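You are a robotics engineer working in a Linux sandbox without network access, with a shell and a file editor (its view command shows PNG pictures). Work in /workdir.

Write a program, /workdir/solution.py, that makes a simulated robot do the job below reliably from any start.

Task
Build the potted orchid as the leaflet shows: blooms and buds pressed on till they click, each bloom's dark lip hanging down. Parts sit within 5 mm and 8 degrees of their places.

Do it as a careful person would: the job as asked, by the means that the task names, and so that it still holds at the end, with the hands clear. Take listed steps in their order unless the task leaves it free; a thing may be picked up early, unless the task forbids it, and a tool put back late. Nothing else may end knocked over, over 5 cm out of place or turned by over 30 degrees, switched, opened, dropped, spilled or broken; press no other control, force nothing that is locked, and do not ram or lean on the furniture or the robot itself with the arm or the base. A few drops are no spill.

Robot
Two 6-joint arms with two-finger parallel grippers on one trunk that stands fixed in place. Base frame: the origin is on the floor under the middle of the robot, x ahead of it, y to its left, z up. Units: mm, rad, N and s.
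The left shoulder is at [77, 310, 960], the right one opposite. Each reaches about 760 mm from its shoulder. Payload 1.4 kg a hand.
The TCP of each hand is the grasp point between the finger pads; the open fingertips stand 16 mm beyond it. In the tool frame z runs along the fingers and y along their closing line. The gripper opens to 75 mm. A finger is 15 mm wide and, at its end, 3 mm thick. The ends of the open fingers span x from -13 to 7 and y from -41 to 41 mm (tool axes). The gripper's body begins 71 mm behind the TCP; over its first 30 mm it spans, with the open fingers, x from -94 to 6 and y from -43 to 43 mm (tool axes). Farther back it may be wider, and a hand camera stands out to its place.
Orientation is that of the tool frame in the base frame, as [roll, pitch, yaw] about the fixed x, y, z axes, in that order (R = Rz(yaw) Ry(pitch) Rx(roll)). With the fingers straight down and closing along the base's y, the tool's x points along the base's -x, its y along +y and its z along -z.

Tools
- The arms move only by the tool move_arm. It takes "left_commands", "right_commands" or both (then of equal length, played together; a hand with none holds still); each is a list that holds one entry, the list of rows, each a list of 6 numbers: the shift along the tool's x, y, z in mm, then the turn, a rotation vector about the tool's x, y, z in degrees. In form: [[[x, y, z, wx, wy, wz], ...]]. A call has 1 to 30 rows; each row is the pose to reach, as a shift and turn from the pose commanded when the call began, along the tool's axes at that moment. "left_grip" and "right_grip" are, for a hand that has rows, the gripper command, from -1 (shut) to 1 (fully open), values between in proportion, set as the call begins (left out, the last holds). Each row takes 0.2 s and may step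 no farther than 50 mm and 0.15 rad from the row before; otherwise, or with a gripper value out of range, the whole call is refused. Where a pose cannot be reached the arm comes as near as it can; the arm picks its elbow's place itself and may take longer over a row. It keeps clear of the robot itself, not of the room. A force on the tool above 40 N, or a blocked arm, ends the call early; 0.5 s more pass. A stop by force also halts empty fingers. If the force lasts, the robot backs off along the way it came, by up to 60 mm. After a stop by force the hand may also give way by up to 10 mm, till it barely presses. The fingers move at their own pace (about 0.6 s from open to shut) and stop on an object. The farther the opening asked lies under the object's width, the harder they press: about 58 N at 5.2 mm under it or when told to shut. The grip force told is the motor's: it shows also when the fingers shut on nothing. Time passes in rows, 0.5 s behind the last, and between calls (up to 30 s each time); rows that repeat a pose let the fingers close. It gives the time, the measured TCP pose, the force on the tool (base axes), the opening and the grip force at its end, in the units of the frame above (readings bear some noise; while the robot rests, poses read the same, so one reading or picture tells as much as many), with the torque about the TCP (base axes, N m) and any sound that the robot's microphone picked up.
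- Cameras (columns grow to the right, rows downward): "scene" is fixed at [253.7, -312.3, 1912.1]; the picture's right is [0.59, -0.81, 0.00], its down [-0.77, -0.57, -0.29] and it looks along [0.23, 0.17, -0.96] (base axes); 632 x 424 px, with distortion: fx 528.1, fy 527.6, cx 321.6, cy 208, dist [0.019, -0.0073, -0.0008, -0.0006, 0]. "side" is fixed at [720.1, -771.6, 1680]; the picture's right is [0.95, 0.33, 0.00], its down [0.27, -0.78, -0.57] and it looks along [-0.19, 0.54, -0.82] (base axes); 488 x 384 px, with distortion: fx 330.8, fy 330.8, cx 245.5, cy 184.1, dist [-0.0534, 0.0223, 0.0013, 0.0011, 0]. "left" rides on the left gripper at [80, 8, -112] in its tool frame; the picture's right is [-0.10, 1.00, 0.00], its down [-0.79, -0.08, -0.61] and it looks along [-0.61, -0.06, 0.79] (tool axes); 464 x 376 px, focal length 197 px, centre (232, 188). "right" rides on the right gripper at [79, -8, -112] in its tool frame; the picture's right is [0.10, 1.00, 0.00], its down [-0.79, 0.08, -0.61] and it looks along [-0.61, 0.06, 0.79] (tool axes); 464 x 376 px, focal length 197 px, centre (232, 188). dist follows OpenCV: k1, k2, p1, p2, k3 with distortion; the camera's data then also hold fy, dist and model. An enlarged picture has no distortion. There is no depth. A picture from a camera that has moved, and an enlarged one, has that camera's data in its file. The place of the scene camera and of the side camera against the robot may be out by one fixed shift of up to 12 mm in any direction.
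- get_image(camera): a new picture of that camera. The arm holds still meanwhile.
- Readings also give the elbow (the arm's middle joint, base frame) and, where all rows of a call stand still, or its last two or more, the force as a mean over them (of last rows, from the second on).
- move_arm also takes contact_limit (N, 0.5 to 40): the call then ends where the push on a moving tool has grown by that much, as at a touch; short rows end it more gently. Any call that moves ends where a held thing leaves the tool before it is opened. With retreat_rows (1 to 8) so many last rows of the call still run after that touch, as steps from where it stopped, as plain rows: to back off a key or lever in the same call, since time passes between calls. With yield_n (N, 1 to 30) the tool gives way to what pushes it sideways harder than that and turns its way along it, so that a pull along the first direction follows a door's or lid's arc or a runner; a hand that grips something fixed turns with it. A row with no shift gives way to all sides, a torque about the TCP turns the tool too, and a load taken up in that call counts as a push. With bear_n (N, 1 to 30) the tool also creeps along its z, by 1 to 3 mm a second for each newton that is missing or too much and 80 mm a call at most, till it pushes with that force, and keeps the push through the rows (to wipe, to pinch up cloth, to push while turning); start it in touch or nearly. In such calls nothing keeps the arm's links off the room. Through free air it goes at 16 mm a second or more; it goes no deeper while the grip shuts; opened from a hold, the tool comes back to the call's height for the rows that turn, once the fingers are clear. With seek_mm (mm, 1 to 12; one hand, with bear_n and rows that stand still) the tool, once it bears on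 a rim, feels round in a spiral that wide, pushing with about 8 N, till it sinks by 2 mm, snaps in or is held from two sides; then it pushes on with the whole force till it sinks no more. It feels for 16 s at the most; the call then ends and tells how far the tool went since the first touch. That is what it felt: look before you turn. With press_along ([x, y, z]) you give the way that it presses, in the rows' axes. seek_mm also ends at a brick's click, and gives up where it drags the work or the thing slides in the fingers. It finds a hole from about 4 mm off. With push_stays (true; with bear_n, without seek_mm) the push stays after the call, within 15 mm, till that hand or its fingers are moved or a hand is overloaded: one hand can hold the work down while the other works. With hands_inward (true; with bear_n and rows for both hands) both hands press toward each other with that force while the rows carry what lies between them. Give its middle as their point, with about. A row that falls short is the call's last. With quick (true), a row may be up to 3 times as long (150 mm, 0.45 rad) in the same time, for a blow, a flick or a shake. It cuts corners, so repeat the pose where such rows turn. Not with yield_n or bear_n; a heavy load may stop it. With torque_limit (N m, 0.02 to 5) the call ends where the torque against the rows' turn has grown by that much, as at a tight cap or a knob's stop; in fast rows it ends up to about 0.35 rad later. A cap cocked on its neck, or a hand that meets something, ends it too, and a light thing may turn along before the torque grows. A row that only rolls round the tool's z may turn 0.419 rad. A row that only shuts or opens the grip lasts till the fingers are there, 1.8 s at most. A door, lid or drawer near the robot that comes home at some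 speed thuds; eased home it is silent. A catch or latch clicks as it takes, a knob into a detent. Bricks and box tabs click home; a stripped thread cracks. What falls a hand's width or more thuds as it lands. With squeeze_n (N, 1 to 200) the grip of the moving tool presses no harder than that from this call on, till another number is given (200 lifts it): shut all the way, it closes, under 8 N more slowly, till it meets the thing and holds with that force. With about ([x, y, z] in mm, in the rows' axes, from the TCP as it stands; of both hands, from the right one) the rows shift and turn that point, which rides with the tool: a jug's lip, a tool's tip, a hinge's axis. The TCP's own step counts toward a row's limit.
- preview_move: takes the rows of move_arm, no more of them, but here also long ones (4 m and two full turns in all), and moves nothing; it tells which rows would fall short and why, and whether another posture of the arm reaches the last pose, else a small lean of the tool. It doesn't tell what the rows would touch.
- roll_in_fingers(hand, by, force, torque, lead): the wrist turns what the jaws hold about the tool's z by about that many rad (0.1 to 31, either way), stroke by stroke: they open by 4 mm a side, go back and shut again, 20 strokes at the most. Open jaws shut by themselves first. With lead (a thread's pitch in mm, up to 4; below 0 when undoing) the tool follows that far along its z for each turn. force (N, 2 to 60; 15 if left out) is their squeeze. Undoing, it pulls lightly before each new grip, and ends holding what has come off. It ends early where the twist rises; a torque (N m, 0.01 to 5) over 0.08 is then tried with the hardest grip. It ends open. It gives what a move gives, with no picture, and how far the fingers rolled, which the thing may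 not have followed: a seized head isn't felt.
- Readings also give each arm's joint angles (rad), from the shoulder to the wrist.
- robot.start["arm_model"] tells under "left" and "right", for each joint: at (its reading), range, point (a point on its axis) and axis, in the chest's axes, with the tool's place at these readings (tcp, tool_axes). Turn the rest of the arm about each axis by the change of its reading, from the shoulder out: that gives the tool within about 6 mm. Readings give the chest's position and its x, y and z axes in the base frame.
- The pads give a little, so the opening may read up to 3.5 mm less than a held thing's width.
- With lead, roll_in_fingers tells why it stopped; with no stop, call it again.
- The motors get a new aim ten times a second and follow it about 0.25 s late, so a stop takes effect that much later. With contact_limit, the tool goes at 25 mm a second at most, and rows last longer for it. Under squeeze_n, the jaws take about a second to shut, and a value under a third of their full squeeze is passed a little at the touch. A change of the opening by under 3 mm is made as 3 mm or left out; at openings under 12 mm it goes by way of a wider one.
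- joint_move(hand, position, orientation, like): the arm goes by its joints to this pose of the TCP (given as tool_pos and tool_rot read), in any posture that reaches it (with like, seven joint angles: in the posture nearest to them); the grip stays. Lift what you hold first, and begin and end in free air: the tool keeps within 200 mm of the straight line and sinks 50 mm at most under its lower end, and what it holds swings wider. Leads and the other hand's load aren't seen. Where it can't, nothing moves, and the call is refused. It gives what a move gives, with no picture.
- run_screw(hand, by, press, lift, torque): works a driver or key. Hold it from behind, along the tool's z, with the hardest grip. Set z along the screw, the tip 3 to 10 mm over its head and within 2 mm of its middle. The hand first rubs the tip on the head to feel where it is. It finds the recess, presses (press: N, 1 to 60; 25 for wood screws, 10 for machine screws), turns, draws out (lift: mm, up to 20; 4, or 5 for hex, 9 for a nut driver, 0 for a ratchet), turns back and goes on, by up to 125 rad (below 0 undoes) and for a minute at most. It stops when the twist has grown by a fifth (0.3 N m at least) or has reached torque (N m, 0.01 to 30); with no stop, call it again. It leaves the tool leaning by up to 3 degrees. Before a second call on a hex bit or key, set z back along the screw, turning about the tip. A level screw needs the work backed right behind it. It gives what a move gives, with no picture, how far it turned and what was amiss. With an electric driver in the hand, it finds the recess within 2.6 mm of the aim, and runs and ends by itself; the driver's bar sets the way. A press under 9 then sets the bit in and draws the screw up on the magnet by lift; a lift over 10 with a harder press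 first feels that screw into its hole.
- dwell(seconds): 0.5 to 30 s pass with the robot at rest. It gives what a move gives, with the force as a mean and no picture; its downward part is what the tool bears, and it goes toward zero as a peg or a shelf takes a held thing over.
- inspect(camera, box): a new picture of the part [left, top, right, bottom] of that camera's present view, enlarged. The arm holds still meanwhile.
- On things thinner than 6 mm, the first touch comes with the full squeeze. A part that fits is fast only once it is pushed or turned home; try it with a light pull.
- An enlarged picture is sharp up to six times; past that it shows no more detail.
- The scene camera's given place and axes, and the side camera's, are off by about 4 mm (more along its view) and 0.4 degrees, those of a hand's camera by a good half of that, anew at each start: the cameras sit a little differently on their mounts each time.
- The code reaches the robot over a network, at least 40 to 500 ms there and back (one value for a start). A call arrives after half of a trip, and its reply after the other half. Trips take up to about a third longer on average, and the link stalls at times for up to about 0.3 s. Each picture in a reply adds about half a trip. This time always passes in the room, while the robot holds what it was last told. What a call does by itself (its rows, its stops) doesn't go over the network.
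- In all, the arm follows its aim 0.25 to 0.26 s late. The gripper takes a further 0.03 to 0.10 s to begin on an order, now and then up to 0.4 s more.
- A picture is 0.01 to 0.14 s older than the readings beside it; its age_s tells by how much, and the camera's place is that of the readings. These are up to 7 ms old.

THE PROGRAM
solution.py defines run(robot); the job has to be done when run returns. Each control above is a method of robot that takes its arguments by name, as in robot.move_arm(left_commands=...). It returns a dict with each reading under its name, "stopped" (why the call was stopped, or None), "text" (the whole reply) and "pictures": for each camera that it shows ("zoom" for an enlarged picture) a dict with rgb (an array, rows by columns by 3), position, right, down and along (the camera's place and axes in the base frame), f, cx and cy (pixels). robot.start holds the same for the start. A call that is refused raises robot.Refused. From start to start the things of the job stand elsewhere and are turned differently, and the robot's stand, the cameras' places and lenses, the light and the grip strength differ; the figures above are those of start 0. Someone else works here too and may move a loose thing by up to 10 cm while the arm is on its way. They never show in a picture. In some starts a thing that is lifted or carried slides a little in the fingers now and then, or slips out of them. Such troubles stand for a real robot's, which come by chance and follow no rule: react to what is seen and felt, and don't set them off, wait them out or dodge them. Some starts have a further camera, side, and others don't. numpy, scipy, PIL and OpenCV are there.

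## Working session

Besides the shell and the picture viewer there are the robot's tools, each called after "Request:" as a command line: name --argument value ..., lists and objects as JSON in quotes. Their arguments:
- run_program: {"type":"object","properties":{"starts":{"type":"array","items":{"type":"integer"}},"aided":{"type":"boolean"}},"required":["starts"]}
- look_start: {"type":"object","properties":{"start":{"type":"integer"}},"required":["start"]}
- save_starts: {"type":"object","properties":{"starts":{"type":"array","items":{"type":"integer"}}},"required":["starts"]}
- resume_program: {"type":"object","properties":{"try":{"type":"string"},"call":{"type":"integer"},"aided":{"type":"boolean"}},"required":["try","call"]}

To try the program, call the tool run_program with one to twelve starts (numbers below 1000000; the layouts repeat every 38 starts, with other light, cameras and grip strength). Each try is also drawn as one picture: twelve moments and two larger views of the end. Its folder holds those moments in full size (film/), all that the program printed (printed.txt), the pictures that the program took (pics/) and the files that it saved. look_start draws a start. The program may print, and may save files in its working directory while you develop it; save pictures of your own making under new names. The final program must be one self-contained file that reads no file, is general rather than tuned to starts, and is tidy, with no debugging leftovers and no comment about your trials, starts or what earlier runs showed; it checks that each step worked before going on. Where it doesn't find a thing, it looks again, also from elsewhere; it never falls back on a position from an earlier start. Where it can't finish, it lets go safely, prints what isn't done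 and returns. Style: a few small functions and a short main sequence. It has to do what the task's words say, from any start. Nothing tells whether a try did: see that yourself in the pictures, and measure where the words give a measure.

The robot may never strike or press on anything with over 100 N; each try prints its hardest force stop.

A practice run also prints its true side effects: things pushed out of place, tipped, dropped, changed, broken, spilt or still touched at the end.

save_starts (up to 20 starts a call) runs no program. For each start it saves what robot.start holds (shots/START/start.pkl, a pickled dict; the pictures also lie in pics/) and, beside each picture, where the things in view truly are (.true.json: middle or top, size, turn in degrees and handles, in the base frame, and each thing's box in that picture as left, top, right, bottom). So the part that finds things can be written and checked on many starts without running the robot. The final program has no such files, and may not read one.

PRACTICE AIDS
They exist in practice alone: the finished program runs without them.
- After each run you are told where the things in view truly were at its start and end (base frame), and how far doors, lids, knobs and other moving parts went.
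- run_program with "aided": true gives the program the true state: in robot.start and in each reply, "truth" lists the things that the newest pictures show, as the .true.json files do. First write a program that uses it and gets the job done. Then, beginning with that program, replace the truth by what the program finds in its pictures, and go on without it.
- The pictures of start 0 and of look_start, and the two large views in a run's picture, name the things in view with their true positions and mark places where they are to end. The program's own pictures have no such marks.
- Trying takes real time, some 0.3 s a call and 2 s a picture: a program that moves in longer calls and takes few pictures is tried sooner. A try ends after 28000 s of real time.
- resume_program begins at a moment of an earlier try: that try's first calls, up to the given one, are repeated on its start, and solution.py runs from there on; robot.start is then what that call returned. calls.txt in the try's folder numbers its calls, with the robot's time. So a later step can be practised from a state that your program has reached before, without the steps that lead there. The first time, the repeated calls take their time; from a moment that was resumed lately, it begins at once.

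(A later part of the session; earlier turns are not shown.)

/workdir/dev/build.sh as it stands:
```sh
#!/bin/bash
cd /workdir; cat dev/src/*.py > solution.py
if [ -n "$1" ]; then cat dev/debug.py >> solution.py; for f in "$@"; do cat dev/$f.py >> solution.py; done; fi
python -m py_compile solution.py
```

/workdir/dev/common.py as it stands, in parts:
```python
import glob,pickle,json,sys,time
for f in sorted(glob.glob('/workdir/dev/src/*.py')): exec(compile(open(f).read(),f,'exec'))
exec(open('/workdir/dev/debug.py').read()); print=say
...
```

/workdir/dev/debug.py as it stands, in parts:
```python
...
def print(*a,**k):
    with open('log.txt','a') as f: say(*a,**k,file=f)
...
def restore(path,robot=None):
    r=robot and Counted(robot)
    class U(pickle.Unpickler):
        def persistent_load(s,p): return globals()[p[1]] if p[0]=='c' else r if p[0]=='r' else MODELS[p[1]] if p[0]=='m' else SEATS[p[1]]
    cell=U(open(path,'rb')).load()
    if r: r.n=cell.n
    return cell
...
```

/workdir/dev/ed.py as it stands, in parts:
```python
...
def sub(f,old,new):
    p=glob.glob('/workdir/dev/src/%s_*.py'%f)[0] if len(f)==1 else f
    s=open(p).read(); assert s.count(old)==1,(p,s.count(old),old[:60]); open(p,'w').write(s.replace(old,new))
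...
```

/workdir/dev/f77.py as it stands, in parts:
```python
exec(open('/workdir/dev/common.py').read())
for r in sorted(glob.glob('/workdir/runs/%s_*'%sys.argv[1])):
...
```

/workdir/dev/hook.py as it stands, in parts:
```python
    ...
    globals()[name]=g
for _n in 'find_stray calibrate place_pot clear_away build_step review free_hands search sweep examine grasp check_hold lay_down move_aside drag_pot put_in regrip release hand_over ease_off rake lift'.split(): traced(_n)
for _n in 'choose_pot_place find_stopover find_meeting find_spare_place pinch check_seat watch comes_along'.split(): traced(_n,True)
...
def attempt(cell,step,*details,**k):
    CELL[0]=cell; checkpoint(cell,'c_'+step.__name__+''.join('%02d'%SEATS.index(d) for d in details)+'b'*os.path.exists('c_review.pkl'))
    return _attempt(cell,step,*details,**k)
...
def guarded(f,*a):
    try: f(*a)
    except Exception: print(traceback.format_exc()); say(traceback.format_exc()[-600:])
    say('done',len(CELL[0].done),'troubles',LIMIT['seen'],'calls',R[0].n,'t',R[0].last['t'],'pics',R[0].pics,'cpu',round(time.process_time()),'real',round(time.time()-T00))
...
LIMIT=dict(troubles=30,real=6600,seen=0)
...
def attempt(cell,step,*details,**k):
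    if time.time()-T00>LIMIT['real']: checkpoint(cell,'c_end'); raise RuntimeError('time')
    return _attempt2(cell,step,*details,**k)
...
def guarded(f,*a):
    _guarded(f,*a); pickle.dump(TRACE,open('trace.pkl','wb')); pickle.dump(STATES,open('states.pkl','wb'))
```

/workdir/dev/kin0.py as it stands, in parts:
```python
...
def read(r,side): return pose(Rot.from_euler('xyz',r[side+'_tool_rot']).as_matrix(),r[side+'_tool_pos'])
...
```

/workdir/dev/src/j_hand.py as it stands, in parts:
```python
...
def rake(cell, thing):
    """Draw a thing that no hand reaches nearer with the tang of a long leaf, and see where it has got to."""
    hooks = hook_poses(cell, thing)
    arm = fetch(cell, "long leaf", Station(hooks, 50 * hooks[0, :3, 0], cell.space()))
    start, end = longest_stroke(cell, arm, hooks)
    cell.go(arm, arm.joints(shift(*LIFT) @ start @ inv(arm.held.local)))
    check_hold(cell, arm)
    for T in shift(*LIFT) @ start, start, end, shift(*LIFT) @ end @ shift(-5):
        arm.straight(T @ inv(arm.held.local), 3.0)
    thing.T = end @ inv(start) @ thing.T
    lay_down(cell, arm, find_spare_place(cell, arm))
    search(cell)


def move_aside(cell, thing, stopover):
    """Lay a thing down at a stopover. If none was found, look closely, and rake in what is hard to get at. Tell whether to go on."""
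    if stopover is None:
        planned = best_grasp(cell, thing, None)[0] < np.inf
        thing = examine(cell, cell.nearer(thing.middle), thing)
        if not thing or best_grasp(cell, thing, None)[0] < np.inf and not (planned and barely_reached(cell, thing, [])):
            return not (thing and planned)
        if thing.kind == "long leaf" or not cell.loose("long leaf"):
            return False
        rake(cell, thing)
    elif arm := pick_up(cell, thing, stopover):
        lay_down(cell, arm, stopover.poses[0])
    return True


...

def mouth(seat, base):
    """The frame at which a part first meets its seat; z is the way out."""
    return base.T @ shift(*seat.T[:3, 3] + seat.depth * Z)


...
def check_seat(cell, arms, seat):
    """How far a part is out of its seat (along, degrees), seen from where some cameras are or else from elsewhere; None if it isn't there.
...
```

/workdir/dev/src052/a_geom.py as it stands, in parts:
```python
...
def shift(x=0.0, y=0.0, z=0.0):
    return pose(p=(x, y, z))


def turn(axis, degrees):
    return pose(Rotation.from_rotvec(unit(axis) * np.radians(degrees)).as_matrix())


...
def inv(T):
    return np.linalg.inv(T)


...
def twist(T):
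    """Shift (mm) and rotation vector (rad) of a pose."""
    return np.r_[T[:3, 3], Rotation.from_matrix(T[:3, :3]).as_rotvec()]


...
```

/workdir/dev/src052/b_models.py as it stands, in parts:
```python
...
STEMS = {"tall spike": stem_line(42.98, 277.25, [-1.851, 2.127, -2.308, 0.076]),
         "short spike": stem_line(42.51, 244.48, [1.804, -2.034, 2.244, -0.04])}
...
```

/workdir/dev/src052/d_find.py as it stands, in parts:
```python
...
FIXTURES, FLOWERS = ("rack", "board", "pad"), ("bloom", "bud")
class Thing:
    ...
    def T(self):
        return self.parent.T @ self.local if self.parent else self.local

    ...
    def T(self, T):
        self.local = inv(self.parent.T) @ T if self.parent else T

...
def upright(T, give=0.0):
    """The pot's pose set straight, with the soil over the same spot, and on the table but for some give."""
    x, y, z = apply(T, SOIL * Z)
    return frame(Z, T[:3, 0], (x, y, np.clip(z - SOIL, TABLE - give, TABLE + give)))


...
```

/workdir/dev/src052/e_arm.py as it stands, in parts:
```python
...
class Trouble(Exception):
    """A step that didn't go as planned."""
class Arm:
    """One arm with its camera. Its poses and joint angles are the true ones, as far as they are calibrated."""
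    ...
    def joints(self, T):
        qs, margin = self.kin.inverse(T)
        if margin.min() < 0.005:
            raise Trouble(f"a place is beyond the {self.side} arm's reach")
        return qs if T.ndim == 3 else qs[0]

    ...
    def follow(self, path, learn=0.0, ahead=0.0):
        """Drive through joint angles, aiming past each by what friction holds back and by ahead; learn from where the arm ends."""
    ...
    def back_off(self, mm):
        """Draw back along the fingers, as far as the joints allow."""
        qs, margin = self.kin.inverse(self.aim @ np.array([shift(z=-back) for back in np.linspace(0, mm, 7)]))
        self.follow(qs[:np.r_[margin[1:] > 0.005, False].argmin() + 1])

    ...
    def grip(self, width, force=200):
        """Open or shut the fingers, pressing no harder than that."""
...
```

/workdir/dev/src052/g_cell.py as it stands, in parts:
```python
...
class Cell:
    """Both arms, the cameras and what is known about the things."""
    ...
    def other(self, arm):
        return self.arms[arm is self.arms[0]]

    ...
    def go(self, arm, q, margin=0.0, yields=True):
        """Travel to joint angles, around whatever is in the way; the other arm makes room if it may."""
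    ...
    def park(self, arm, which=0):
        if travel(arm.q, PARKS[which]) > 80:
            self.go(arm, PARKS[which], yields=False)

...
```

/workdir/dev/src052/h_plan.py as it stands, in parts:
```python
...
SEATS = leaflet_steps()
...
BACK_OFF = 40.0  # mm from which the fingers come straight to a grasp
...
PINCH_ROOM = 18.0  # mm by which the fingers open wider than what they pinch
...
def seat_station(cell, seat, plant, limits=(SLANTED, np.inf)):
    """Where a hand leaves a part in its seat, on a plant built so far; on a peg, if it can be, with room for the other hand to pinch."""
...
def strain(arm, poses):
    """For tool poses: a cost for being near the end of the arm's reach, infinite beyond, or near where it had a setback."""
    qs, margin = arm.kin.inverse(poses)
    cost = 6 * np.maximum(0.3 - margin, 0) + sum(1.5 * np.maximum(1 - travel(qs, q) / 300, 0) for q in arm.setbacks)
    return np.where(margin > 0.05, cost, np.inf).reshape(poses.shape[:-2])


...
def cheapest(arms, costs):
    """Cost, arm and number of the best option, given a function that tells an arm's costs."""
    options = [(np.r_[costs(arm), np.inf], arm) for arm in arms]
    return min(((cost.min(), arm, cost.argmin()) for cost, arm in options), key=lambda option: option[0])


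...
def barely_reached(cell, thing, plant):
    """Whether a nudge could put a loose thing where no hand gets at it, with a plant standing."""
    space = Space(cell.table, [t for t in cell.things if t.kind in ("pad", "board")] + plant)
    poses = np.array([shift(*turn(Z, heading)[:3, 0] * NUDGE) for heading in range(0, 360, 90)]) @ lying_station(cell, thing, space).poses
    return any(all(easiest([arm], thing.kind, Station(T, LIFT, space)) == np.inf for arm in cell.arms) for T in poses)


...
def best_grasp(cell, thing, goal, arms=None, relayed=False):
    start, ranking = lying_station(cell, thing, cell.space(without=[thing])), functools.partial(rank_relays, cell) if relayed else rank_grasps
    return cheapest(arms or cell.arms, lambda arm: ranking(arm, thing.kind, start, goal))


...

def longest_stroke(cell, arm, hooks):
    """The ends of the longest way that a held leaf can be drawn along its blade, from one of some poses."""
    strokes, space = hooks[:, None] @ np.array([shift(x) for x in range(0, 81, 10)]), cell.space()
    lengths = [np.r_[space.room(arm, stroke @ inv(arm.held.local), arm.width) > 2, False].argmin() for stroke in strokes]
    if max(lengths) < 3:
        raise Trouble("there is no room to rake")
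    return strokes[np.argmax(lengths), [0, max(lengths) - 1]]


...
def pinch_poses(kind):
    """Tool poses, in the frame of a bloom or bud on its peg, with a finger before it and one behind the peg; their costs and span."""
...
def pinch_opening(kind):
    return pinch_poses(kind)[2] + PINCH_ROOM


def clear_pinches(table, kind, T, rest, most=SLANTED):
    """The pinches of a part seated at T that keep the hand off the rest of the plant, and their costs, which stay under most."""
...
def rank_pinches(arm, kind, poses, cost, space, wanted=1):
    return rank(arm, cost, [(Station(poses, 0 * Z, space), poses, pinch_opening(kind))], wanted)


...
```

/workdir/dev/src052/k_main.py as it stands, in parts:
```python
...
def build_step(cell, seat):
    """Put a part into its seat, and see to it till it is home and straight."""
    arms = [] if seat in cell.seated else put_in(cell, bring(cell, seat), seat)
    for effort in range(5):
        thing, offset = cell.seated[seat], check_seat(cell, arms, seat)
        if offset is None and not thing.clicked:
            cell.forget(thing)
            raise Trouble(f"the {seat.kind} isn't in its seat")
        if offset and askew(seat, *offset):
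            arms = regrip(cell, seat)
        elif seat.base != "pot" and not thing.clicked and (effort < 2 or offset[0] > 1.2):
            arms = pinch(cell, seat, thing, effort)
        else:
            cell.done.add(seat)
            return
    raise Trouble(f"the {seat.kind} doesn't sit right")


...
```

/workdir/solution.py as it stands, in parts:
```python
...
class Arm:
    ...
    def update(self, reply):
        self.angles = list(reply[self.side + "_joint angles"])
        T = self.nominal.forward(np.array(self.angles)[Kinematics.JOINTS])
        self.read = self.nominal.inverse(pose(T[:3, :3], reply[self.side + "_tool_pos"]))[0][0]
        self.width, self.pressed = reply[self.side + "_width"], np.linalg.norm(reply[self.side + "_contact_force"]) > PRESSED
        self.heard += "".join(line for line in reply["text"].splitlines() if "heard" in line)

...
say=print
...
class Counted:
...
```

```bash
cd /workdir; awk '/build_step #11/{f=1} f{print} /isn.t in its seat/{if(f) exit}' runs/052_start84/log.txt | grep -v "cpu [0-9]\|locate\|check_hold\|watch\|^   .*offset" | cut -c1-120 | head -90
```

```text
[780|1651] build_step #11 bud
 [780|1651] examine right bud@[ 406 -457  755] T[ 397. -450.  764.]
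 [784|1669] grasp right bud@[ 404 -466  756] 210
  [788|1678] approach right  miss [0.5 0.5 0.3] 0.2deg F [-4.4, 3.1, 3.0]
  [789|1680] enter right  miss [ 2.2 -0.5  1.8] 0.7deg F [-4.1, 2.3, 4.7]
  [791|1683] shut right 25 N width 14.4
  [791|1683] take right bud tcp in thing [ 9.7  0.1 23.8] z [-0.49  0.   -0.87] y [0. 1. 0.] tilt 46
 [791|1683] lift right
 [796|1702] put_in right #11 bud
  [800|1712]    offset 2.5 31.4 3.7deg [-2.5 -0.5 31.4  2.4 -3.  60.1]
  [802|1716] approach right  miss [ 0.3  0.4 -0.1] 0.4deg F [-8.7, -11.4, -3.9]
  [804|1716]    offset 0.5 10.7 0.4deg [-0.3 -0.4 10.7  0.2 -0.3 60.1]
  [805|1722] wiggle right (0,) miss [0.2 0.4 0.5] 0.2deg F [-9.1, -10.0, -4.2]
  [807|1722]    offset 0.7 7.2 0.8deg [-0.6  0.5  7.2  0.8 -0.1 59.7]
  [808|1727] wiggle right (0,) miss [ 0.1  0.8 -0. ] 0.3deg F [-9.5, -12.2, -4.3]
  [810|1727]    offset 0.5 7.7 2.0deg [-0.3 -0.4  7.7  0.7  1.9 59.9]
  [811|1732] wiggle right (0,) miss [ 0.6 -0.3  0.9] 0.3deg F [-5.4, -6.1, -0.9]
  [813|1732]    offset 0.9 8.2 2.7deg [-0.5 -0.7  8.2  1.3  2.5 59.9]
  [817|1736]    offset 1.5 8.8 0.6deg [-1.4 -0.5  8.8 -0.6  0.  59.1]
  [818|1742] wiggle right (0,) miss [ 2.4 -0.1  0.1] 0.6deg F [-6.8, -7.3, -2.6]
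  [820|1742]    offset 1.2 9.1 1.7deg [-1.   0.8  9.1  1.2  1.3 59.8]
  [821|1747] wiggle right (0,) miss [-1.1  2.1  0.2] 0.3deg F [-10.3, -12.2, -3.4]
  [823|1747]    offset 3.3 8.6 1.1deg [-3.  -1.4  8.6  0.2  1.1 60.5]
  [827|1751]    offset 7.2 5.4 2.7deg [-5.6 -4.5  5.4 -1.3 -2.6 60.3]
  [831|1756]    offset 10.8 4.2 0.2deg [-10.2  -3.6   4.2  -0.2   0.2  59.5]
  [835|1760]    offset 9.9 4.8 5.3deg [-8.8 -4.5  4.8 -3.2 -4.5 59.4]
  [839|1766]    offset 14.6 0.4 3.7deg [-14.5  -1.5   0.4  -2.1  -3.2  58.6]
  [843|1770]    offset 20.9 11.1 6.5deg [-20.8   2.6  11.1  -3.5  -5.8  57.2]
  [845|1775] approach right  miss [ 0.5 -0.8 -0.3] 0.3deg F [-9.7, -11.3, -3.6]
  [847|1775]    offset 1.2 11.0 0.5deg [ 0.8  0.8 11.   0.3 -0.5 59.3]
  [850|1782] approach right  miss [ 0.2 -0.5  0.4] 0.2deg F [-10.3, -12.3, -4.8]
  [852|1782]    offset 0.7 10.6 0.3deg [-0.1 -0.7 10.6  0.2 -0.2 59.7]
  [853|1787] wiggle right (0,) miss [0.1 0.9 0.7] 0.4deg F [-9.6, -10.3, -3.8]
  [855|1787]    offset 0.1 7.3 0.4deg [ 0.1 -0.1  7.3  0.4  0.2 60. ]
  [856|1793] wiggle right (0,) miss [1.8 0.1 1.4] 0.8deg F [-8.7, -10.0, -2.2]
  [858|1793]    offset 1.5 8.7 3.3deg [-1.5  0.1  8.7  2.4  2.5 60.6]
  [859|1798] wiggle right (0,) miss [-0.2  0.8  1.3] 0.4deg F [-7.1, -7.7, -1.4]
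  [861|1798]    offset 0.6 8.0 2.5deg [-0.1 -0.6  8.   1.6  2.  60.4]
  [865|1802]    offset 1.7 7.5 1.4deg [-1.6  0.6  7.5 -0.1 -1.4 60. ]
  [869|1806]    offset 0.8 6.7 5.5deg [-0.7  0.5  6.7 -3.5 -4.6 59.8]
  [872|1810] pinch #11 bud bud@[540 110 988] 0
   [878|1828] approach left  miss [ 0.1  0.3 -0. ] 0.1deg F [12.3, 4.4, 0.5]
   [879|1831] enter left  miss [-0.4  0.1  0.6] 0.2deg F [13.1, 3.5, 1.1]
   [882|1838] shut left 34 N width 33.6
   [884|1840] shut left 45 N width 33.0
   [886|1843] shut left 58 N width 32.6
  [890|1846]    offset 2.5 5.9 1.2deg [-0.9  2.3  5.9 -0.  -1.2 59.4]
  [894|1850]    offset 5.2 6.0 16.1deg [ -0.3   5.2   6.    5.2 -16.   60.1]
  [898|1856]    offset 2.1 6.6 3.8deg [-2.   0.8  6.6 -1.9  3.5 60.3]
  [902|1860]    offset 3.2 8.1 4.3deg [-3.2  0.4  8.1 -4.4  0.9 60.3]
  [906|1865]    offset 4.9 13.2 5.6deg [-3.7  3.3 13.2 -3.9 -4.3 60.1]
  [909|1872] approach right  miss [1.5 0.8 1.1] 0.5deg F [-10.1, -11.1, -4.0]
  [911|1872]    offset 3.1 10.6 0.9deg [-1.   3.  10.6  0.1 -1.  59.4]
  [914|1879] approach right  miss [-0.   2.   1.6] 0.4deg F [-9.4, -11.0, -3.3]
  [916|1879]    offset 2.1 11.5 0.8deg [-1.9  1.  11.5 -0.3 -0.8 59.6]
  [918|1884] approach right  miss [ 0.9 -0.2 -0.2] 0.3deg F [-9.0, -11.7, -3.5]
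  [920|1884]    offset 0.4 10.0 0.6deg [-0.3 -0.3 10.  -0.4  0.5 59.4]
  [921|1889] wiggle right (0,) miss [-0.4  0.8  2.6] 0.4deg F [-8.9, -10.3, -2.6]
  [923|1889]    offset 2.5 8.0 1.2deg [-1.2  2.2  8.   0.7 -1.  59.8]
  [924|1895] wiggle right (0,) miss [0.  1.7 2.6] 0.7deg F [-8.7, -9.3, -2.3]
  [926|1895]    offset 2.4 8.4 1.1deg [-1.4  2.   8.4  0.1  1.2 59.2]
  [927|1901] wiggle right (0,) miss [1.4 1.3 2.4] 0.6deg F [-6.3, -7.8, -2.5]
  [929|1901]    offset 2.1 8.4 2.6deg [-1.2  1.8  8.4  1.   2.5 59.9]
  [933|1905]    offset 2.0 7.4 2.8deg [-0.5  2.   7.4 -1.  -2.7 60.6]
  [937|1909]    offset 4.9 14.9 3.9deg [-0.5  4.8 14.9 -2.1 -3.5 60.4]
  [940|1917] approach right  miss [ 0.8 -1.2 -1.3] 0.3deg F [-8.5, -10.5, -2.7]
  [942|1917]    offset 0.9 11.0 2.4deg [ 0.8 -0.5 11.  -1.3  2.1 59.5]
  [943|1922] wiggle right (0,) miss [ 1.6 -0.3  1.4] 0.4deg F [-7.8, -9.0, -1.2]
  [945|1922]    offset 0.6 7.0 0.7deg [-0.2  0.6  7.   0.1  0.7 59.8]
  [946|1928] wiggle right (0,) miss [1.8 0.3 0.9] 0.6deg F [-9.2, -10.8, -3.2]
  [948|1928]    offset 0.9 6.2 1.6deg [-0.7  0.6  6.2  1.5 -0.8 60.1]
  [949|1933] wiggle right (0,) miss [-1.5  0.9  0.5] 0.3deg F [-9.6, -11.9, -3.9]
  [951|1933]    offset 0.7 6.7 1.1deg [-0.6  0.2  6.7  0.6  0.9 59.7]
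  [955|1937]    offset 1.2 7.3 4.4deg [-0.5  1.2  7.3 -0.2 -4.6 59.2]
  [959|1942]    offset 1.3 7.0 7.5deg [-0.6  1.1  7.  -3.  -7.3 60.2]
  [963|1946]    offset 0.7 26.0 16.8deg [ -0.3   0.7  26.  -15.    9.2  59.4]
  [966|1954] approach right  miss [-0.2  0.5 -0. ] 0.1deg F [-6.1, -8.5, 0.8]
  [968|1954]    offset 3.5 30.3 10.3deg [ 0.8  3.4 30.3  5.6 -9.2 59.3]
  [971|1963] approach right  miss [-0.1 -0.8 -1.6] 0.6deg F [-5.8, -7.9, -0.4]
  [973|1963]    offset 2.3 27.7 0.6deg [ 0.7 -2.2 27.7 -0.5  0.3 60.1]
  [976|1970] approach right  miss [-0.5 -0.3 -1.1] 0.1deg F [-7.5, -9.0, -1.6]
  [978|1970]    offset 2.4 12.3 1.3deg [ 0.9 -2.3 12.3 -0.6 -1.3 59.6]
  [981|1977] approach right  miss [ 0.2 -0.  -0.1] 0.1deg F [-7.9, -9.7, -2.4]
  [983|1977]    offset 0.8 10.1 0.3deg [-0.4 -0.7 10.1 -0.2 -0.2 60.2]
  [984|1982] wiggle right (0,) miss [1.  1.3 2.6] 0.7deg F [-4.6, -4.1, 1.2]
  [986|1982]    offset 2.6 9.3 2.3deg [-2.3  1.4  9.3  2.4 -0.3 59.4]
  [990|1987]    offset 2.4 16.8 3.2deg [-1.   2.2 16.8  2.4 -2.2 58.9]
  [991|1990] approach right  miss [-0.4 -0.5 -0.3] 0.1deg F [-8.9, -9.8, -2.2]
  [993|1990]    offset 1.5 11.5 2.2deg [ 0.4  1.4 11.5 -0.8  2.1 60.1]
  [994|1995] wiggle right (0,) miss [ 0.4 -0.1 -0.4] 0.4deg F [-1.0, 0.7, 2.5]
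```

```bash
cd /workdir; export OMP_NUM_THREADS=1 OPENBLAS_NUM_THREADS=1; cat > dev/e83.py <<'E'
import sys; sys.path.insert(0,'/workdir/dev')
from ed import *
sub('j','''        planned = best_grasp(cell, thing, None)[0] < np.inf
''','''        planned = best_grasp(cell, thing, None)[0] < np.inf
        risky = planned and barely_reached(cell, thing, [])
''')
sub('j','''< np.inf and not (planned and barely_reached(cell, thing, [])):''','''< np.inf and not risky:''')
sub('j','''longest_stroke(cell, arm, hooks)''','''longest_stroke(cell, arm, hooks, 130 if thing.kind in STEMS else 80)''')
sub('h','''def longest_stroke(cell, arm, hooks):
    """The ends of the longest way that a held leaf can be drawn along its blade, from one of some poses."""
    strokes, space = hooks[:, None] @ np.array([shift(x) for x in range(0, 81, 10)]), cell.space()''','''def longest_stroke(cell, arm, hooks, most):
    """The ends of the longest way, up to most, that a held leaf can be drawn along its blade from one of some poses."""
    strokes, space = hooks[:, None] @ np.array([shift(x) for x in range(0, most + 1, 10)]), cell.space()''')
s=open('/workdir/dev/src/j_hand.py').read()
s+='''

def turned_away(cell):
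    """By how many degrees pushes on the pegs have turned the plant from its place."""
    return np.degrees(twist(inv(cell.place) @ upright(cell.pot.T))[5])


def turn_back(cell):
    """Put the fingers loosely round an outer bloom, and swing the plant back to its place."""
    pot, degrees, opening = cell.pot, -turned_away(cell), pinch_opening("bloom")
    swings = upright(pot.T) @ np.array([turn(Z, a) for a in np.linspace(0, degrees + GIVE * np.sign(degrees), 16)]) @ inv(upright(pot.T))
    for seat in sorted((s for s in cell.done if s.kind == "bloom" and abs(s.T[0, 3]) > 60), key=lambda s: -abs(s.T[0, 3])):
        bloom = cell.seated[seat]
        poses, costs = clear_pinches(cell.table, "bloom", bloom.T, [t for t in cell.plant if t is not bloom])
        cost, arm, k = cheapest(cell.arms, lambda arm: rank_pinches(arm, "bloom", poses, costs + strain(arm, swings[-1] @ poses), cell.space()))
        if cost < np.inf:
            break
    else:
        return
    cell.park(cell.other(arm))
    arm.grip(opening)
    cell.go(arm, arm.joints(poses[k] @ shift(z=-BACK_OFF)))
    come_in(arm, aim_pinch(cell, arm, seat, bloom, poses[k]))
    try:
        arm.grip(opening - PINCH_ROOM + 3, 10)
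        arm.follow(arm.joints(np.r_[swings, swings[:-5:-1]] @ arm.aim))
        pot.T = pot.T @ turn(Z, degrees)
    finally:
        arm.grip(opening)
        arm.back_off(BACK_OFF)
    check_seat(cell, [], next(s for s in SEATS if s.kind == seat.base))
'''
open('/workdir/dev/src/j_hand.py','w').write(s)
sub('j','''def mouth(seat, base):''','''GIVE = 6.0  # degrees by which a spike and the arm give before the pot turns along


def mouth(seat, base):''')
sub('k','''    arms = [] if seat in cell.seated else put_in''','''    if seat.kind in FLOWERS and abs(turned_away(cell)) > 4 and not seat_station(cell, seat, [t for t in cell.plant if t is not cell.seated.get(seat)]).pinches:
        turn_back(cell)
    arms = [] if seat in cell.seated else put_in''')
E
python dev/e83.py; cat dev/x20.py | head -30; sed -n 40,110p dev/hook.py | cut -c1-200; cat > dev/f78.py <<'E'
exec(open('/workdir/dev/common.py').read())
print([(i,s.T[:2,3].round()) for i,s in enumerate(SEATS) if s.kind in FLOWERS], pinch_poses('bloom')[2])
def come_in(arm,P): raise Trouble('come_in %s %s z %s'%(arm.side,P[:3,3].round(),P[:3,2]))
def aim_pinch(cell,arm,seat,b,P): print('  seat',SEATS.index(seat)); return P
Cell.go=Cell.park=Arm.grip=lambda *a,**k:None
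for name in sys.argv[1:]:
    cell=restore(name); print(name,turned_away(cell))
    try: turn_back(cell)
    except Trouble as e: print('  ',e)
E
python dev/f78.py runs/052_start{97,84}/c_build_step1[12].pkl runs/052_start81/c_build_step1[38].pkl; grep "shut" runs/052_start89/log.txt | grep "34 N" | awk '{print $7}' | tr '\n' ' '
```

```text
def go_on(cell):
    cell.place=pickle.load(open('/tmp/place21f11.pkl','rb'))
    LIMIT['troubles']=3
    attempt(cell,place_pot,tries=4); attempt(cell,clear_away,tries=2); checkpoint(cell,'c_placed')
def run(robot):
    cell=restore('/workdir/runs/042_start21/c_place_pot.pkl',robot)
    guarded(go_on,cell)
    note('locate',ok,*['%s %.2f %s'%(t.kind,e.share,rel(b,t.T).round(1)) for t,e,b in zip(things,last,before)])
    return ok
_offset=Seat.offset
def _off(s,thing,base):
    r=_offset(s,thing,base); note('   offset %.1f %.1f %.1fdeg'%r,rel(base.T@s.T,thing.T).round(1)); return r
Seat.offset=_off
_grip=Arm.grip
def _g(s,width,force=200):
    _grip(s,width,force)
    if not width: note('shut',s.side,force,'N width',s.width)
Arm.grip=_g
def _moved(name):
    f=getattr(Arm,name)
    def g(s,T,*a,**k):
        r=f(s,T,*a,**k); note(name,s.side,a[2:3] if name=='wiggle' else '','miss',(s.T[:3,3]-T[:3,3]).round(1),'%.1fdeg'%gap(s.T,T)[1],'F',R[0].last[s.side+'_contact_force']); return r
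    setattr(Arm,name,g)
for _n in 'approach wiggle enter'.split(): _moved(_n)
_take=Arm.take
def _t(s,thing):
    _take(s,thing); note('take',s.side,thing.kind,'tcp in thing',inv(thing.local)[:3,3].round(1),'z',inv(thing.local)[:3,2],'y',inv(thing.local)[:3,1],'tilt %.0f'%angle(s.T[:3,2],-Z))
Arm.take=_t
_attempt=attempt
def attempt(cell,step,*details,**k):
    CELL[0]=cell; checkpoint(cell,'c_'+step.__name__+''.join('%02d'%SEATS.index(d) for d in details)+'b'*os.path.exists('c_review.pkl'))
    return _attempt(cell,step,*details,**k)
CELL=[None]
def guarded(f,*a):
    try: f(*a)
    except Exception: print(traceback.format_exc()); say(traceback.format_exc()[-600:])
    say('done',len(CELL[0].done),'troubles',LIMIT['seen'],'calls',R[0].n,'t',R[0].last['t'],'pics',R[0].pics,'cpu',round(time.process_time()),'real',round(time.time()-T00))
_run=run
def run(robot): guarded(_run,Counted(robot))
LIMIT=dict(troubles=30,real=6600,seen=0)
_recover=free_hands
def free_hands(cell):
    LIMIT['seen']+=1
    if LIMIT['seen']>LIMIT['troubles']: checkpoint(cell,'c_end'); raise RuntimeError('too many troubles')
    _recover(cell)
_attempt2=attempt
def attempt(cell,step,*details,**k):
    if time.time()-T00>LIMIT['real']: checkpoint(cell,'c_end'); raise RuntimeError('time')
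    return _attempt2(cell,step,*details,**k)
TRACE=[]
_send=Arm.send
def _s(s,poses,**k):
    try: _send(s,poses,**k)
    finally: TRACE.append((R[0].n,s.side,s.nominal.inverse(np.array(poses))[0].astype(np.float32),s.read,s.width,R[0].last[s.side+'_contact_force']))
Arm.send=_s
_guarded=guarded
def guarded(f,*a):
    _guarded(f,*a); pickle.dump(TRACE,open('trace.pkl','wb')); pickle.dump(STATES,open('states.pkl','wb'))
[(5, array([-39., 114.])), (6, array([-18., 164.])), (7, array([-72., 158.])), (8, array([-68., 212.])), (9, array([-114.,  184.])), (10, array([-138.,  234.])), (11, array([-177.,  207.])), (13, array([ 42., 110.])), (14, array([ 25., 161.])), (15, array([ 78., 148.])), (16, array([ 84., 202.])), (17, array([123., 166.])), (18, array([160., 184.]))] 28.820000000000004
runs/052_start97/c_build_step11.pkl -3.338571383904738
  seat 10
   come_in right [ 561.   34. 1016.] z [ 0.44  0.89 -0.11]
runs/052_start97/c_build_step12.pkl -7.4698125651536795
  seat 10
   come_in right [ 595.   34. 1019.] z [ 0.46  0.81 -0.36]
runs/052_start84/c_build_step11.pkl -8.860324049682912
  seat 10
   come_in left [ 533.   83. 1016.] z [-0.03 -0.97 -0.24]
runs/052_start84/c_build_step12.pkl -14.915032000408559
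  seat 10
   come_in right [ 547.   63. 1017.] z [ 0.44  0.82 -0.37]
runs/052_start81/c_build_step13.pkl -7.676990955522203
  seat 10
   come_in right [ 488.   78. 1017.] z [ 0.34  0.87 -0.35]
runs/052_start81/c_build_step18.pkl -7.676990955522203
  seat 10
   come_in right [ 487.   75. 1017.] z [ 0.34  0.87 -0.35]
26.6 25.5 25.5 25.5 25.5 26.2 33.4 26.2 26.6 25.5 27.4 25.5 35.0 
```

```bash
cd /workdir; export OMP_NUM_THREADS=1 OPENBLAS_NUM_THREADS=1; grep -n "move_aside" dev/hook.py | cut -c1-80; sed -i 's/move_aside/move_aside turn_back/' dev/hook.py; grep -n "turn_back" dev/hook.py | cut -c1-260; cat > dev/x40.py <<'E'

def go_on(robot):
    cell=Cell(robot); LIMIT.update(troubles=5,real=2000)
    if attempt(cell,prepare) and attempt(cell,calibrate):
        attempt(cell,place_pot,tries=4); attempt(cell,clear_away,tries=2)
        if attempt(cell,build_step,SEATS[4],tries=2) and attempt(cell,build_step,SEATS[10],tries=2):
            home=cell.place
            for place in home@turn(Z,-8),home:
                cell.place=place; a=turned_away(cell)
                attempt(cell,turn_back,tries=1)
                say('turn_back',round(a,1),'->',round(turned_away(cell),1),cell.pot.T[:3,3].round(),check_seat(cell,[],SEATS[4]),check_seat(cell,[],SEATS[10]))
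def run(robot): guarded(go_on,Counted(robot))
E
dev/build.sh states hook x40; python -c "import ast;ast.parse(open('solution.py').read())"; python dev/smoke.py | tail -1
```

```text
29:for _n in 'find_stray calibrate place_pot clear_away build_step review free_h
29:for _n in 'find_stray calibrate place_pot clear_away build_step review free_hands search sweep examine grasp check_hold lay_down move_aside turn_back drag_pot put_in regrip release hand_over ease_off rake lift'.split(): traced(_n)
undefined set() unused {'spike_model', 'leaf_model', 'run'}
```

Request:
run_program --starts '[182,135,90,92,93,220]'

```text
start 182: the program ran to its end; ended at 1847 s after 709 calls; force stops 0; side effects: none; picture: runs/053_start182/film.png
truly, at the start (base frame, mm): orchid pot middle [678.0, -1.0, 779.0], turned 93.0 degrees; long orchid leaf middle [532.0, 15.0, 770.0], turned 4.0 degrees; long orchid leaf middle [524.0, 151.0, 770.0], turned 4.0 degrees; short orchid leaf middle [508.0, 81.0, 770.0], turned 4.0 degrees; short orchid leaf middle [516.0, -54.0, 770.0], turned 4.0 degrees; tall flower spike middle [751.0, 348.0, 759.0], turned -37.0 degrees; short flower spike middle [676.0, -268.0, 759.0], turned -135.0 degrees; orchid bloom middle [406.0, 217.0, 749.0], turned -99.0 degrees; orchid bloom middle [548.0, 226.0, 757.0], turned -56.0 degrees; orchid bloom middle [500.0, 551.0, 749.0], turned -150.0 degrees; orchid bloom middle [549.0, 300.0, 757.0], turned -41.0 degrees; orchid bloom middle [442.0, 403.0, 749.0], turned 104.0 degrees; orchid bloom middle [551.0, 374.0, 757.0], turned -136.0 degrees; orchid bud middle [428.0, 478.0, 747.0], turned 135.0 degrees; orchid bloom middle [474.0, -123.0, 757.0], turned -94.0 degrees;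 orchid bloom middle [548.0, -128.0, 757.0], turned -59.0 degrees
truly, at the end (base frame, mm): orchid pot middle [547.0, -46.0, 779.0], turned 85.0 degrees; long orchid leaf middle [574.0, -142.0, 755.0], turned 140.0 degrees; long orchid leaf middle [524.0, 446.0, 754.0], turned -126.0 degrees; short orchid leaf middle [494.0, 78.0, 770.0], turned -5.0 degrees; short orchid leaf middle [528.0, -337.0, 753.0], turned -99.0 degrees; tall flower spike middle [719.0, 407.0, 759.0], turned -93.0 degrees; short flower spike middle [676.0, -268.0, 759.0], turned -135.0 degrees; orchid bloom middle [406.0, 217.0, 749.0], turned -99.0 degrees; orchid bloom middle [549.0, 226.0, 757.0], turned -56.0 degrees; orchid bloom middle [500.0, 551.0, 749.0], turned -150.0 degrees; orchid bloom middle [550.0, 299.0, 757.0], turned -37.0 degrees; orchid bloom middle [442.0, 403.0, 749.0], turned 104.0 degrees; orchid bloom middle [552.0, 374.0, 757.0], turned -136.0 degrees; orchid bud middle [428.0, 478.0, 747.0], turned 135.0 degrees; orchid bloom middle [508.0, 337.0, 757.0], turned -84.0 degrees; orchid bloom middle [492.0, 272.0, 757.0], turned -72.0 degrees
Traceback (most recent call last):
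  File "solution.py", line 3089, in guarded
    try: f(*a)
         ~^^^^
  File "solution.py", line 3117, in go_on
    attempt(cell,place_pot,tries=4); attempt(cell,clear_away,tries=2)
                                     ~~~~~~~^^^^^^^^^^^^^^^^^^^^^^^^^
  File "solution.py", line 3102, in attempt
    if time.time()-T00>LIMIT['real']: checkpoint(cell,'c_end'); raise RuntimeError('time')
                                                                ^^^^^^^^^^^^^^^^^^^^^^^^^^
RuntimeError: time

done 0 troubles 3 calls 709 t 1842.9 pics 277 cpu 507 real 2186

start 135: the program ran to its end; ended at 1383 s after 514 calls; force stops 0; side effects: none; picture: runs/053_start135/film.png
truly, at the start (base frame, mm): orchid pot middle [688.0, 38.0, 779.0], turned 117.0 degrees; long orchid leaf middle [525.0, -34.0, 770.0], turned 0.0 degrees; long orchid leaf middle [525.0, 102.0, 770.0], turned 0.0 degrees; short orchid leaf middle [505.0, 34.0, 770.0], turned 0.0 degrees; short orchid leaf middle [412.0, 16.0, 749.0], turned -82.0 degrees; tall flower spike middle [673.0, 299.0, 759.0], turned -41.0 degrees; short flower spike middle [720.0, -285.0, 759.0], turned -127.0 degrees; orchid bloom middle [482.0, 177.0, 757.0], turned -93.0 degrees; orchid bloom middle [555.0, 173.0, 757.0], turned -58.0 degrees; orchid bloom middle [410.0, 236.0, 749.0], turned -174.0 degrees; orchid bloom middle [519.0, 541.0, 749.0], turned 158.0 degrees; orchid bloom middle [422.0, 297.0, 749.0], turned 87.0 degrees; orchid bloom middle [563.0, 321.0, 757.0], turned -138.0 degrees; orchid bud middle [484.0, 471.0, 747.0], turned 82.0 degrees; orchid bloom middle [765.0, -90.0, 749.0], turned -27.0 degrees; orchid bloom middle [493.0, -482.0, 749.0], turned -132.0 degrees
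truly, at the end (base frame, mm): orchid pot middle [537.0, -116.0, 779.0], turned 77.0 degrees; long orchid leaf middle [517.0, -277.0, 758.0], turned -91.0 degrees; long orchid leaf middle [595.0, -435.0, 750.0], turned 159.0 degrees; short orchid leaf middle [493.0, 31.0, 770.0], turned -9.0 degrees; short orchid leaf middle [517.0, -378.0, 754.0], turned 175.0 degrees; tall flower spike middle [554.0, -12.0, 897.0], turned -103.0 degrees; short flower spike middle [720.0, -285.0, 759.0], turned -127.0 degrees; orchid bloom middle [482.0, 177.0, 757.0], turned -93.0 degrees; orchid bloom middle [555.0, 173.0, 757.0], turned -58.0 degrees; orchid bloom middle [410.0, 236.0, 749.0], turned -174.0 degrees; orchid bloom middle [519.0, 541.0, 749.0], turned 158.0 degrees; orchid bloom middle [554.0, 40.0, 1012.0], turned -103.0 degrees; orchid bloom middle [563.0, 321.0, 757.0], turned -138.0 degrees; orchid bud middle [484.0, 471.0, 747.0], turned 82.0 degrees; orchid bloom middle [585.0, 116.0, 749.0], turned -55.0 degrees; orchid bloom middle [493.0, -482.0, 749.0], turned -132.0 degrees
turn_back 8.1 -> 3.7 [ 540. -112.  738.] (np.float64(-0.5421778512957189), np.float64(1.344571823230103)) (np.float64(0.38397284447880775), np.float64(0.6573598379695728))
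turn_back -4.2 -> -3.5 [ 539. -110.  739.] (np.float64(0.6981109575777964), np.float64(1.5304644027279317)) (np.float64(0.5080702454265973), np.float64(0.5688348054860983))
done 2 troubles 0 calls 514 t 1382.5 pics 164 cpu 325 real 1634

start 90: the program ran to its end; ended at 604 s after 255 calls; force stops 0; side effects: none; picture: runs/053_start90/film.png
truly, at the start (base frame, mm): orchid pot middle [604.0, -64.0, 779.0], turned -179.0 degrees; long orchid leaf middle [460.0, -80.0, 770.0], turned 4.0 degrees; long orchid leaf middle [451.0, 55.0, 770.0], turned 4.0 degrees; short orchid leaf middle [435.0, -14.0, 770.0], turned 4.0 degrees; short orchid leaf middle [612.0, -234.0, 749.0], turned -7.0 degrees; tall flower spike middle [573.0, 249.0, 759.0], turned -41.0 degrees; short flower spike middle [703.0, -487.0, 759.0], turned -41.0 degrees; orchid bloom middle [311.0, 164.0, 749.0], turned -33.0 degrees; orchid bloom middle [463.0, 129.0, 757.0], turned -51.0 degrees; orchid bloom middle [651.0, 47.0, 749.0], turned 147.0 degrees; orchid bloom middle [370.0, 428.0, 749.0], turned 24.0 degrees; orchid bloom middle [380.0, 272.0, 757.0], turned -76.0 degrees; orchid bloom middle [453.0, 277.0, 757.0], turned -131.0 degrees; orchid bud middle [330.0, 358.0, 747.0], turned -53.0 degrees; orchid bloom middle [446.0, -436.0, 757.0], turned 154.0 degrees; orchid bloom middle [447.0, -234.0, 757.0], turned -55.0 degrees
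truly, at the end (base frame, mm): orchid pot middle [531.0, -106.0, 779.0], turned -104.0 degrees; long orchid leaf middle [490.0, -349.0, 750.0], turned -92.0 degrees; long orchid leaf middle [448.0, 56.0, 770.0], turned 4.0 degrees; short orchid leaf middle [432.0, -13.0, 770.0], turned 4.0 degrees; short orchid leaf middle [433.0, -338.0, 757.0], turned 85.0 degrees; tall flower spike middle [550.0, -3.0, 897.0], turned -104.0 degrees; short flower spike middle [703.0, -487.0, 759.0], turned -41.0 degrees; orchid bloom middle [311.0, 164.0, 749.0], turned -33.0 degrees; orchid bloom middle [463.0, 129.0, 757.0], turned -51.0 degrees; orchid bloom middle [432.0, 193.0, 757.0], turned -115.0 degrees; orchid bloom middle [551.0, 50.0, 1012.0], turned -104.0 degrees; orchid bloom middle [380.0, 272.0, 757.0], turned -76.0 degrees; orchid bloom middle [453.0, 277.0, 757.0], turned -131.0 degrees; orchid bud middle [330.0, 358.0, 747.0], turned -53.0 degrees; orchid bloom middle [446.0, -436.0, 757.0], turned 154.0 degrees; orchid bloom middle [447.0, -234.0, 757.0], turned -55.0 degrees
turn_back 7.7 -> 2.2 [ 539. -122.  740.] (np.float64(1.2859634301352116), np.float64(2.2621102379206164)) (np.float64(0.6532397960293563), np.float64(0.8271957310248577))
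turn_back -4.1 -> -4.0 [ 540. -121.  741.] (np.float64(1.0332191147251706), np.float64(1.0592512350308225)) (np.float64(0.3734592891750479), np.float64(0.7819795151145874))
done 2 troubles 0 calls 255 t 603.8 pics 87 cpu 172 real 855

start 92: the program ran to its end; ended at 631 s after 274 calls; force stops 0; side effects: none; picture: runs/053_start92/film.png
truly, at the start (base frame, mm): orchid pot middle [561.0, -62.0, 779.0], turned -78.0 degrees; long orchid leaf middle [370.0, -33.0, 770.0], turned 5.0 degrees; long orchid leaf middle [357.0, 102.0, 770.0], turned 5.0 degrees; short orchid leaf middle [344.0, 33.0, 770.0], turned 5.0 degrees; short orchid leaf middle [356.0, -103.0, 770.0], turned 5.0 degrees; tall flower spike middle [542.0, 342.0, 759.0], turned -22.0 degrees; short flower spike middle [519.0, -281.0, 759.0], turned -139.0 degrees; orchid bloom middle [468.0, 96.0, 749.0], turned 26.0 degrees; orchid bloom middle [409.0, 188.0, 757.0], turned -59.0 degrees; orchid bloom middle [268.0, 177.0, 749.0], turned -165.0 degrees; orchid bloom middle [302.0, 440.0, 749.0], turned -177.0 degrees; orchid bloom middle [341.0, 383.0, 757.0], turned 171.0 degrees; orchid bloom middle [555.0, 74.0, 749.0], turned 166.0 degrees; orchid bud middle [341.0, 569.0, 747.0], turned 149.0 degrees; orchid bloom middle [369.0, -495.0, 749.0], turned -9.0 degrees; orchid bloom middle [456.0, -103.0, 749.0], turned 162.0 degrees
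truly, at the end (base frame, mm): orchid pot middle [482.0, -75.0, 779.0], turned -103.0 degrees; long orchid leaf middle [433.0, -379.0, 750.0], turned -113.0 degrees; long orchid leaf middle [357.0, 103.0, 770.0], turned 5.0 degrees; short orchid leaf middle [344.0, 33.0, 770.0], turned 5.0 degrees; short orchid leaf middle [356.0, -102.0, 770.0], turned 5.0 degrees; tall flower spike middle [499.0, 28.0, 897.0], turned -103.0 degrees; short flower spike middle [519.0, -281.0, 759.0], turned -139.0 degrees; orchid bloom middle [468.0, 96.0, 749.0], turned 26.0 degrees; orchid bloom middle [409.0, 188.0, 757.0], turned -59.0 degrees; orchid bloom middle [268.0, 177.0, 749.0], turned -165.0 degrees; orchid bloom middle [302.0, 440.0, 749.0], turned -177.0 degrees; orchid bloom middle [341.0, 383.0, 757.0], turned 171.0 degrees; orchid bloom middle [499.0, 81.0, 1012.0], turned -103.0 degrees; orchid bud middle [341.0, 569.0, 747.0], turned 149.0 degrees; orchid bloom middle [369.0, -495.0, 749.0], turned -9.0 degrees; orchid bloom middle [417.0, 370.0, 757.0], turned -69.0 degrees
turn_back 6.7 -> 4.0 [471. -76. 741.] (np.float64(0.3813115360270558), np.float64(1.5589079154345016)) (np.float64(0.3669253353322004), np.float64(0.9508730175552633))
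turn_back -3.9 -> -3.7 [470. -76. 739.] (np.float64(0.5385524465779099), np.float64(1.6289930944555688)) (np.float64(0.5215651811746396), np.float64(1.0664274737004829))
done 2 troubles 0 calls 274 t 631.3 pics 93 cpu 165 real 846

start 93: the program ran to its end; ended at 796 s after 352 calls; force stops 0; side effects: none; picture: runs/053_start93/film.png
truly, at the start (base frame, mm): orchid pot middle [523.0, 39.0, 779.0], turned 28.0 degrees; long orchid leaf middle [368.0, -32.0, 770.0], turned 1.0 degrees; long orchid leaf middle [366.0, 104.0, 770.0], turned 1.0 degrees; short orchid leaf middle [347.0, 36.0, 770.0], turned 1.0 degrees; short orchid leaf middle [349.0, -100.0, 770.0], turned 1.0 degrees; tall flower spike middle [649.0, 320.0, 759.0], turned -67.0 degrees; short flower spike middle [532.0, -297.0, 759.0], turned -149.0 degrees; orchid bloom middle [346.0, 212.0, 757.0], turned -88.0 degrees; orchid bloom middle [419.0, 215.0, 757.0], turned -53.0 degrees; orchid bloom middle [342.0, 286.0, 757.0], turned -108.0 degrees; orchid bloom middle [416.0, 289.0, 757.0], turned -38.0 degrees; orchid bloom middle [341.0, 410.0, 757.0], turned -13.0 degrees; orchid bloom middle [413.0, 363.0, 757.0], turned -133.0 degrees; orchid bud middle [404.0, 506.0, 747.0], turned -143.0 degrees; orchid bloom middle [477.0, -93.0, 749.0], turned 58.0 degrees; orchid bloom middle [616.0, -103.0, 749.0], turned 94.0 degrees
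truly, at the end (base frame, mm): orchid pot middle [467.0, -77.0, 779.0], turned 75.0 degrees; long orchid leaf middle [393.0, -218.0, 754.0], turned -88.0 degrees; long orchid leaf middle [365.0, 104.0, 770.0], turned 1.0 degrees; short orchid leaf middle [346.0, 35.0, 770.0], turned 1.0 degrees; short orchid leaf middle [348.0, -100.0, 770.0], turned 1.0 degrees; tall flower spike middle [487.0, 25.0, 897.0], turned -105.0 degrees; short flower spike middle [532.0, -297.0, 759.0], turned -149.0 degrees; orchid bloom middle [345.0, 212.0, 757.0], turned -87.0 degrees; orchid bloom middle [419.0, 216.0, 757.0], turned -52.0 degrees; orchid bloom middle [342.0, 286.0, 757.0], turned -107.0 degrees; orchid bloom middle [416.0, 290.0, 757.0], turned -37.0 degrees; orchid bloom middle [341.0, 410.0, 757.0], turned -13.0 degrees; orchid bloom middle [488.0, 78.0, 1012.0], turned -105.0 degrees; orchid bud middle [404.0, 506.0, 747.0], turned -143.0 degrees; orchid bloom middle [506.0, 287.0, 749.0], turned 86.0 degrees; orchid bloom middle [494.0, 217.0, 749.0], turned 127.0 degrees
turn_back 8.8 -> 3.4 [474. -87. 740.] (np.float64(0.010294018326476362), np.float64(1.1174336765689217)) (np.float64(0.2607284817215598), np.float64(1.0646874861338358))
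turn_back -4.5 -> -4.3 [474. -85. 739.] (np.float64(0.12503664305825168), np.float64(1.3352585235998398)) (np.float64(0.3519538813406369), np.float64(0.748514272789314))
done 2 troubles 2 calls 352 t 796.3 pics 125 cpu 226 real 1072

start 220: the program ran to its end; ended at 1167 s after 527 calls; force stops 0; side effects: none; picture: runs/053_start220/film.png
truly, at the start (base frame, mm): orchid pot middle [678.0, 0.0, 779.0], turned 93.0 degrees; long orchid leaf middle [532.0, 15.0, 770.0], turned 4.0 degrees; long orchid leaf middle [523.0, 151.0, 770.0], turned 4.0 degrees; short orchid leaf middle [508.0, 82.0, 770.0], turned 4.0 degrees; short orchid leaf middle [516.0, -54.0, 770.0], turned 4.0 degrees; tall flower spike middle [751.0, 348.0, 759.0], turned -37.0 degrees; short flower spike middle [676.0, -268.0, 759.0], turned -135.0 degrees; orchid bloom middle [406.0, 217.0, 749.0], turned -99.0 degrees; orchid bloom middle [548.0, 226.0, 757.0], turned -56.0 degrees; orchid bloom middle [500.0, 552.0, 749.0], turned -150.0 degrees; orchid bloom middle [549.0, 300.0, 757.0], turned -41.0 degrees; orchid bloom middle [442.0, 403.0, 749.0], turned 104.0 degrees; orchid bloom middle [551.0, 374.0, 757.0], turned -136.0 degrees; orchid bud middle [428.0, 478.0, 747.0], turned 135.0 degrees; orchid bloom middle [474.0, -123.0, 757.0], turned -94.0 degrees; orchid bloom middle [548.0, -128.0, 757.0], turned -59.0 degrees
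truly, at the end (base frame, mm): orchid pot middle [739.0, 5.0, 779.0], turned 65.0 degrees; long orchid leaf middle [559.0, -417.0, 750.0], turned -107.0 degrees; long orchid leaf middle [642.0, 498.0, 755.0], turned -171.0 degrees; short orchid leaf middle [615.0, -267.0, 772.0], turned 89.0 degrees; short orchid leaf middle [529.0, -339.0, 753.0], turned -101.0 degrees; tall flower spike middle [782.0, 101.0, 898.0], turned -115.0 degrees; short flower spike middle [676.0, -268.0, 759.0], turned -135.0 degrees; orchid bloom middle [406.0, 217.0, 749.0], turned -99.0 degrees; orchid bloom middle [548.0, 226.0, 757.0], turned -56.0 degrees; orchid bloom middle [755.0, 104.0, 761.0], turned -85.0 degrees; orchid bloom middle [549.0, 300.0, 757.0], turned -41.0 degrees; orchid bloom middle [442.0, 403.0, 749.0], turned 104.0 degrees; orchid bloom middle [551.0, 374.0, 757.0], turned -136.0 degrees; orchid bud middle [428.0, 478.0, 747.0], turned 135.0 degrees; orchid bloom middle [492.0, 329.0, 757.0], turned -84.0 degrees; orchid bloom middle [795.0, 151.0, 1012.0], turned -115.0 degrees
done 1 troubles 5 calls 527 t 1167.3 pics 204 cpu 318 real 1468
```

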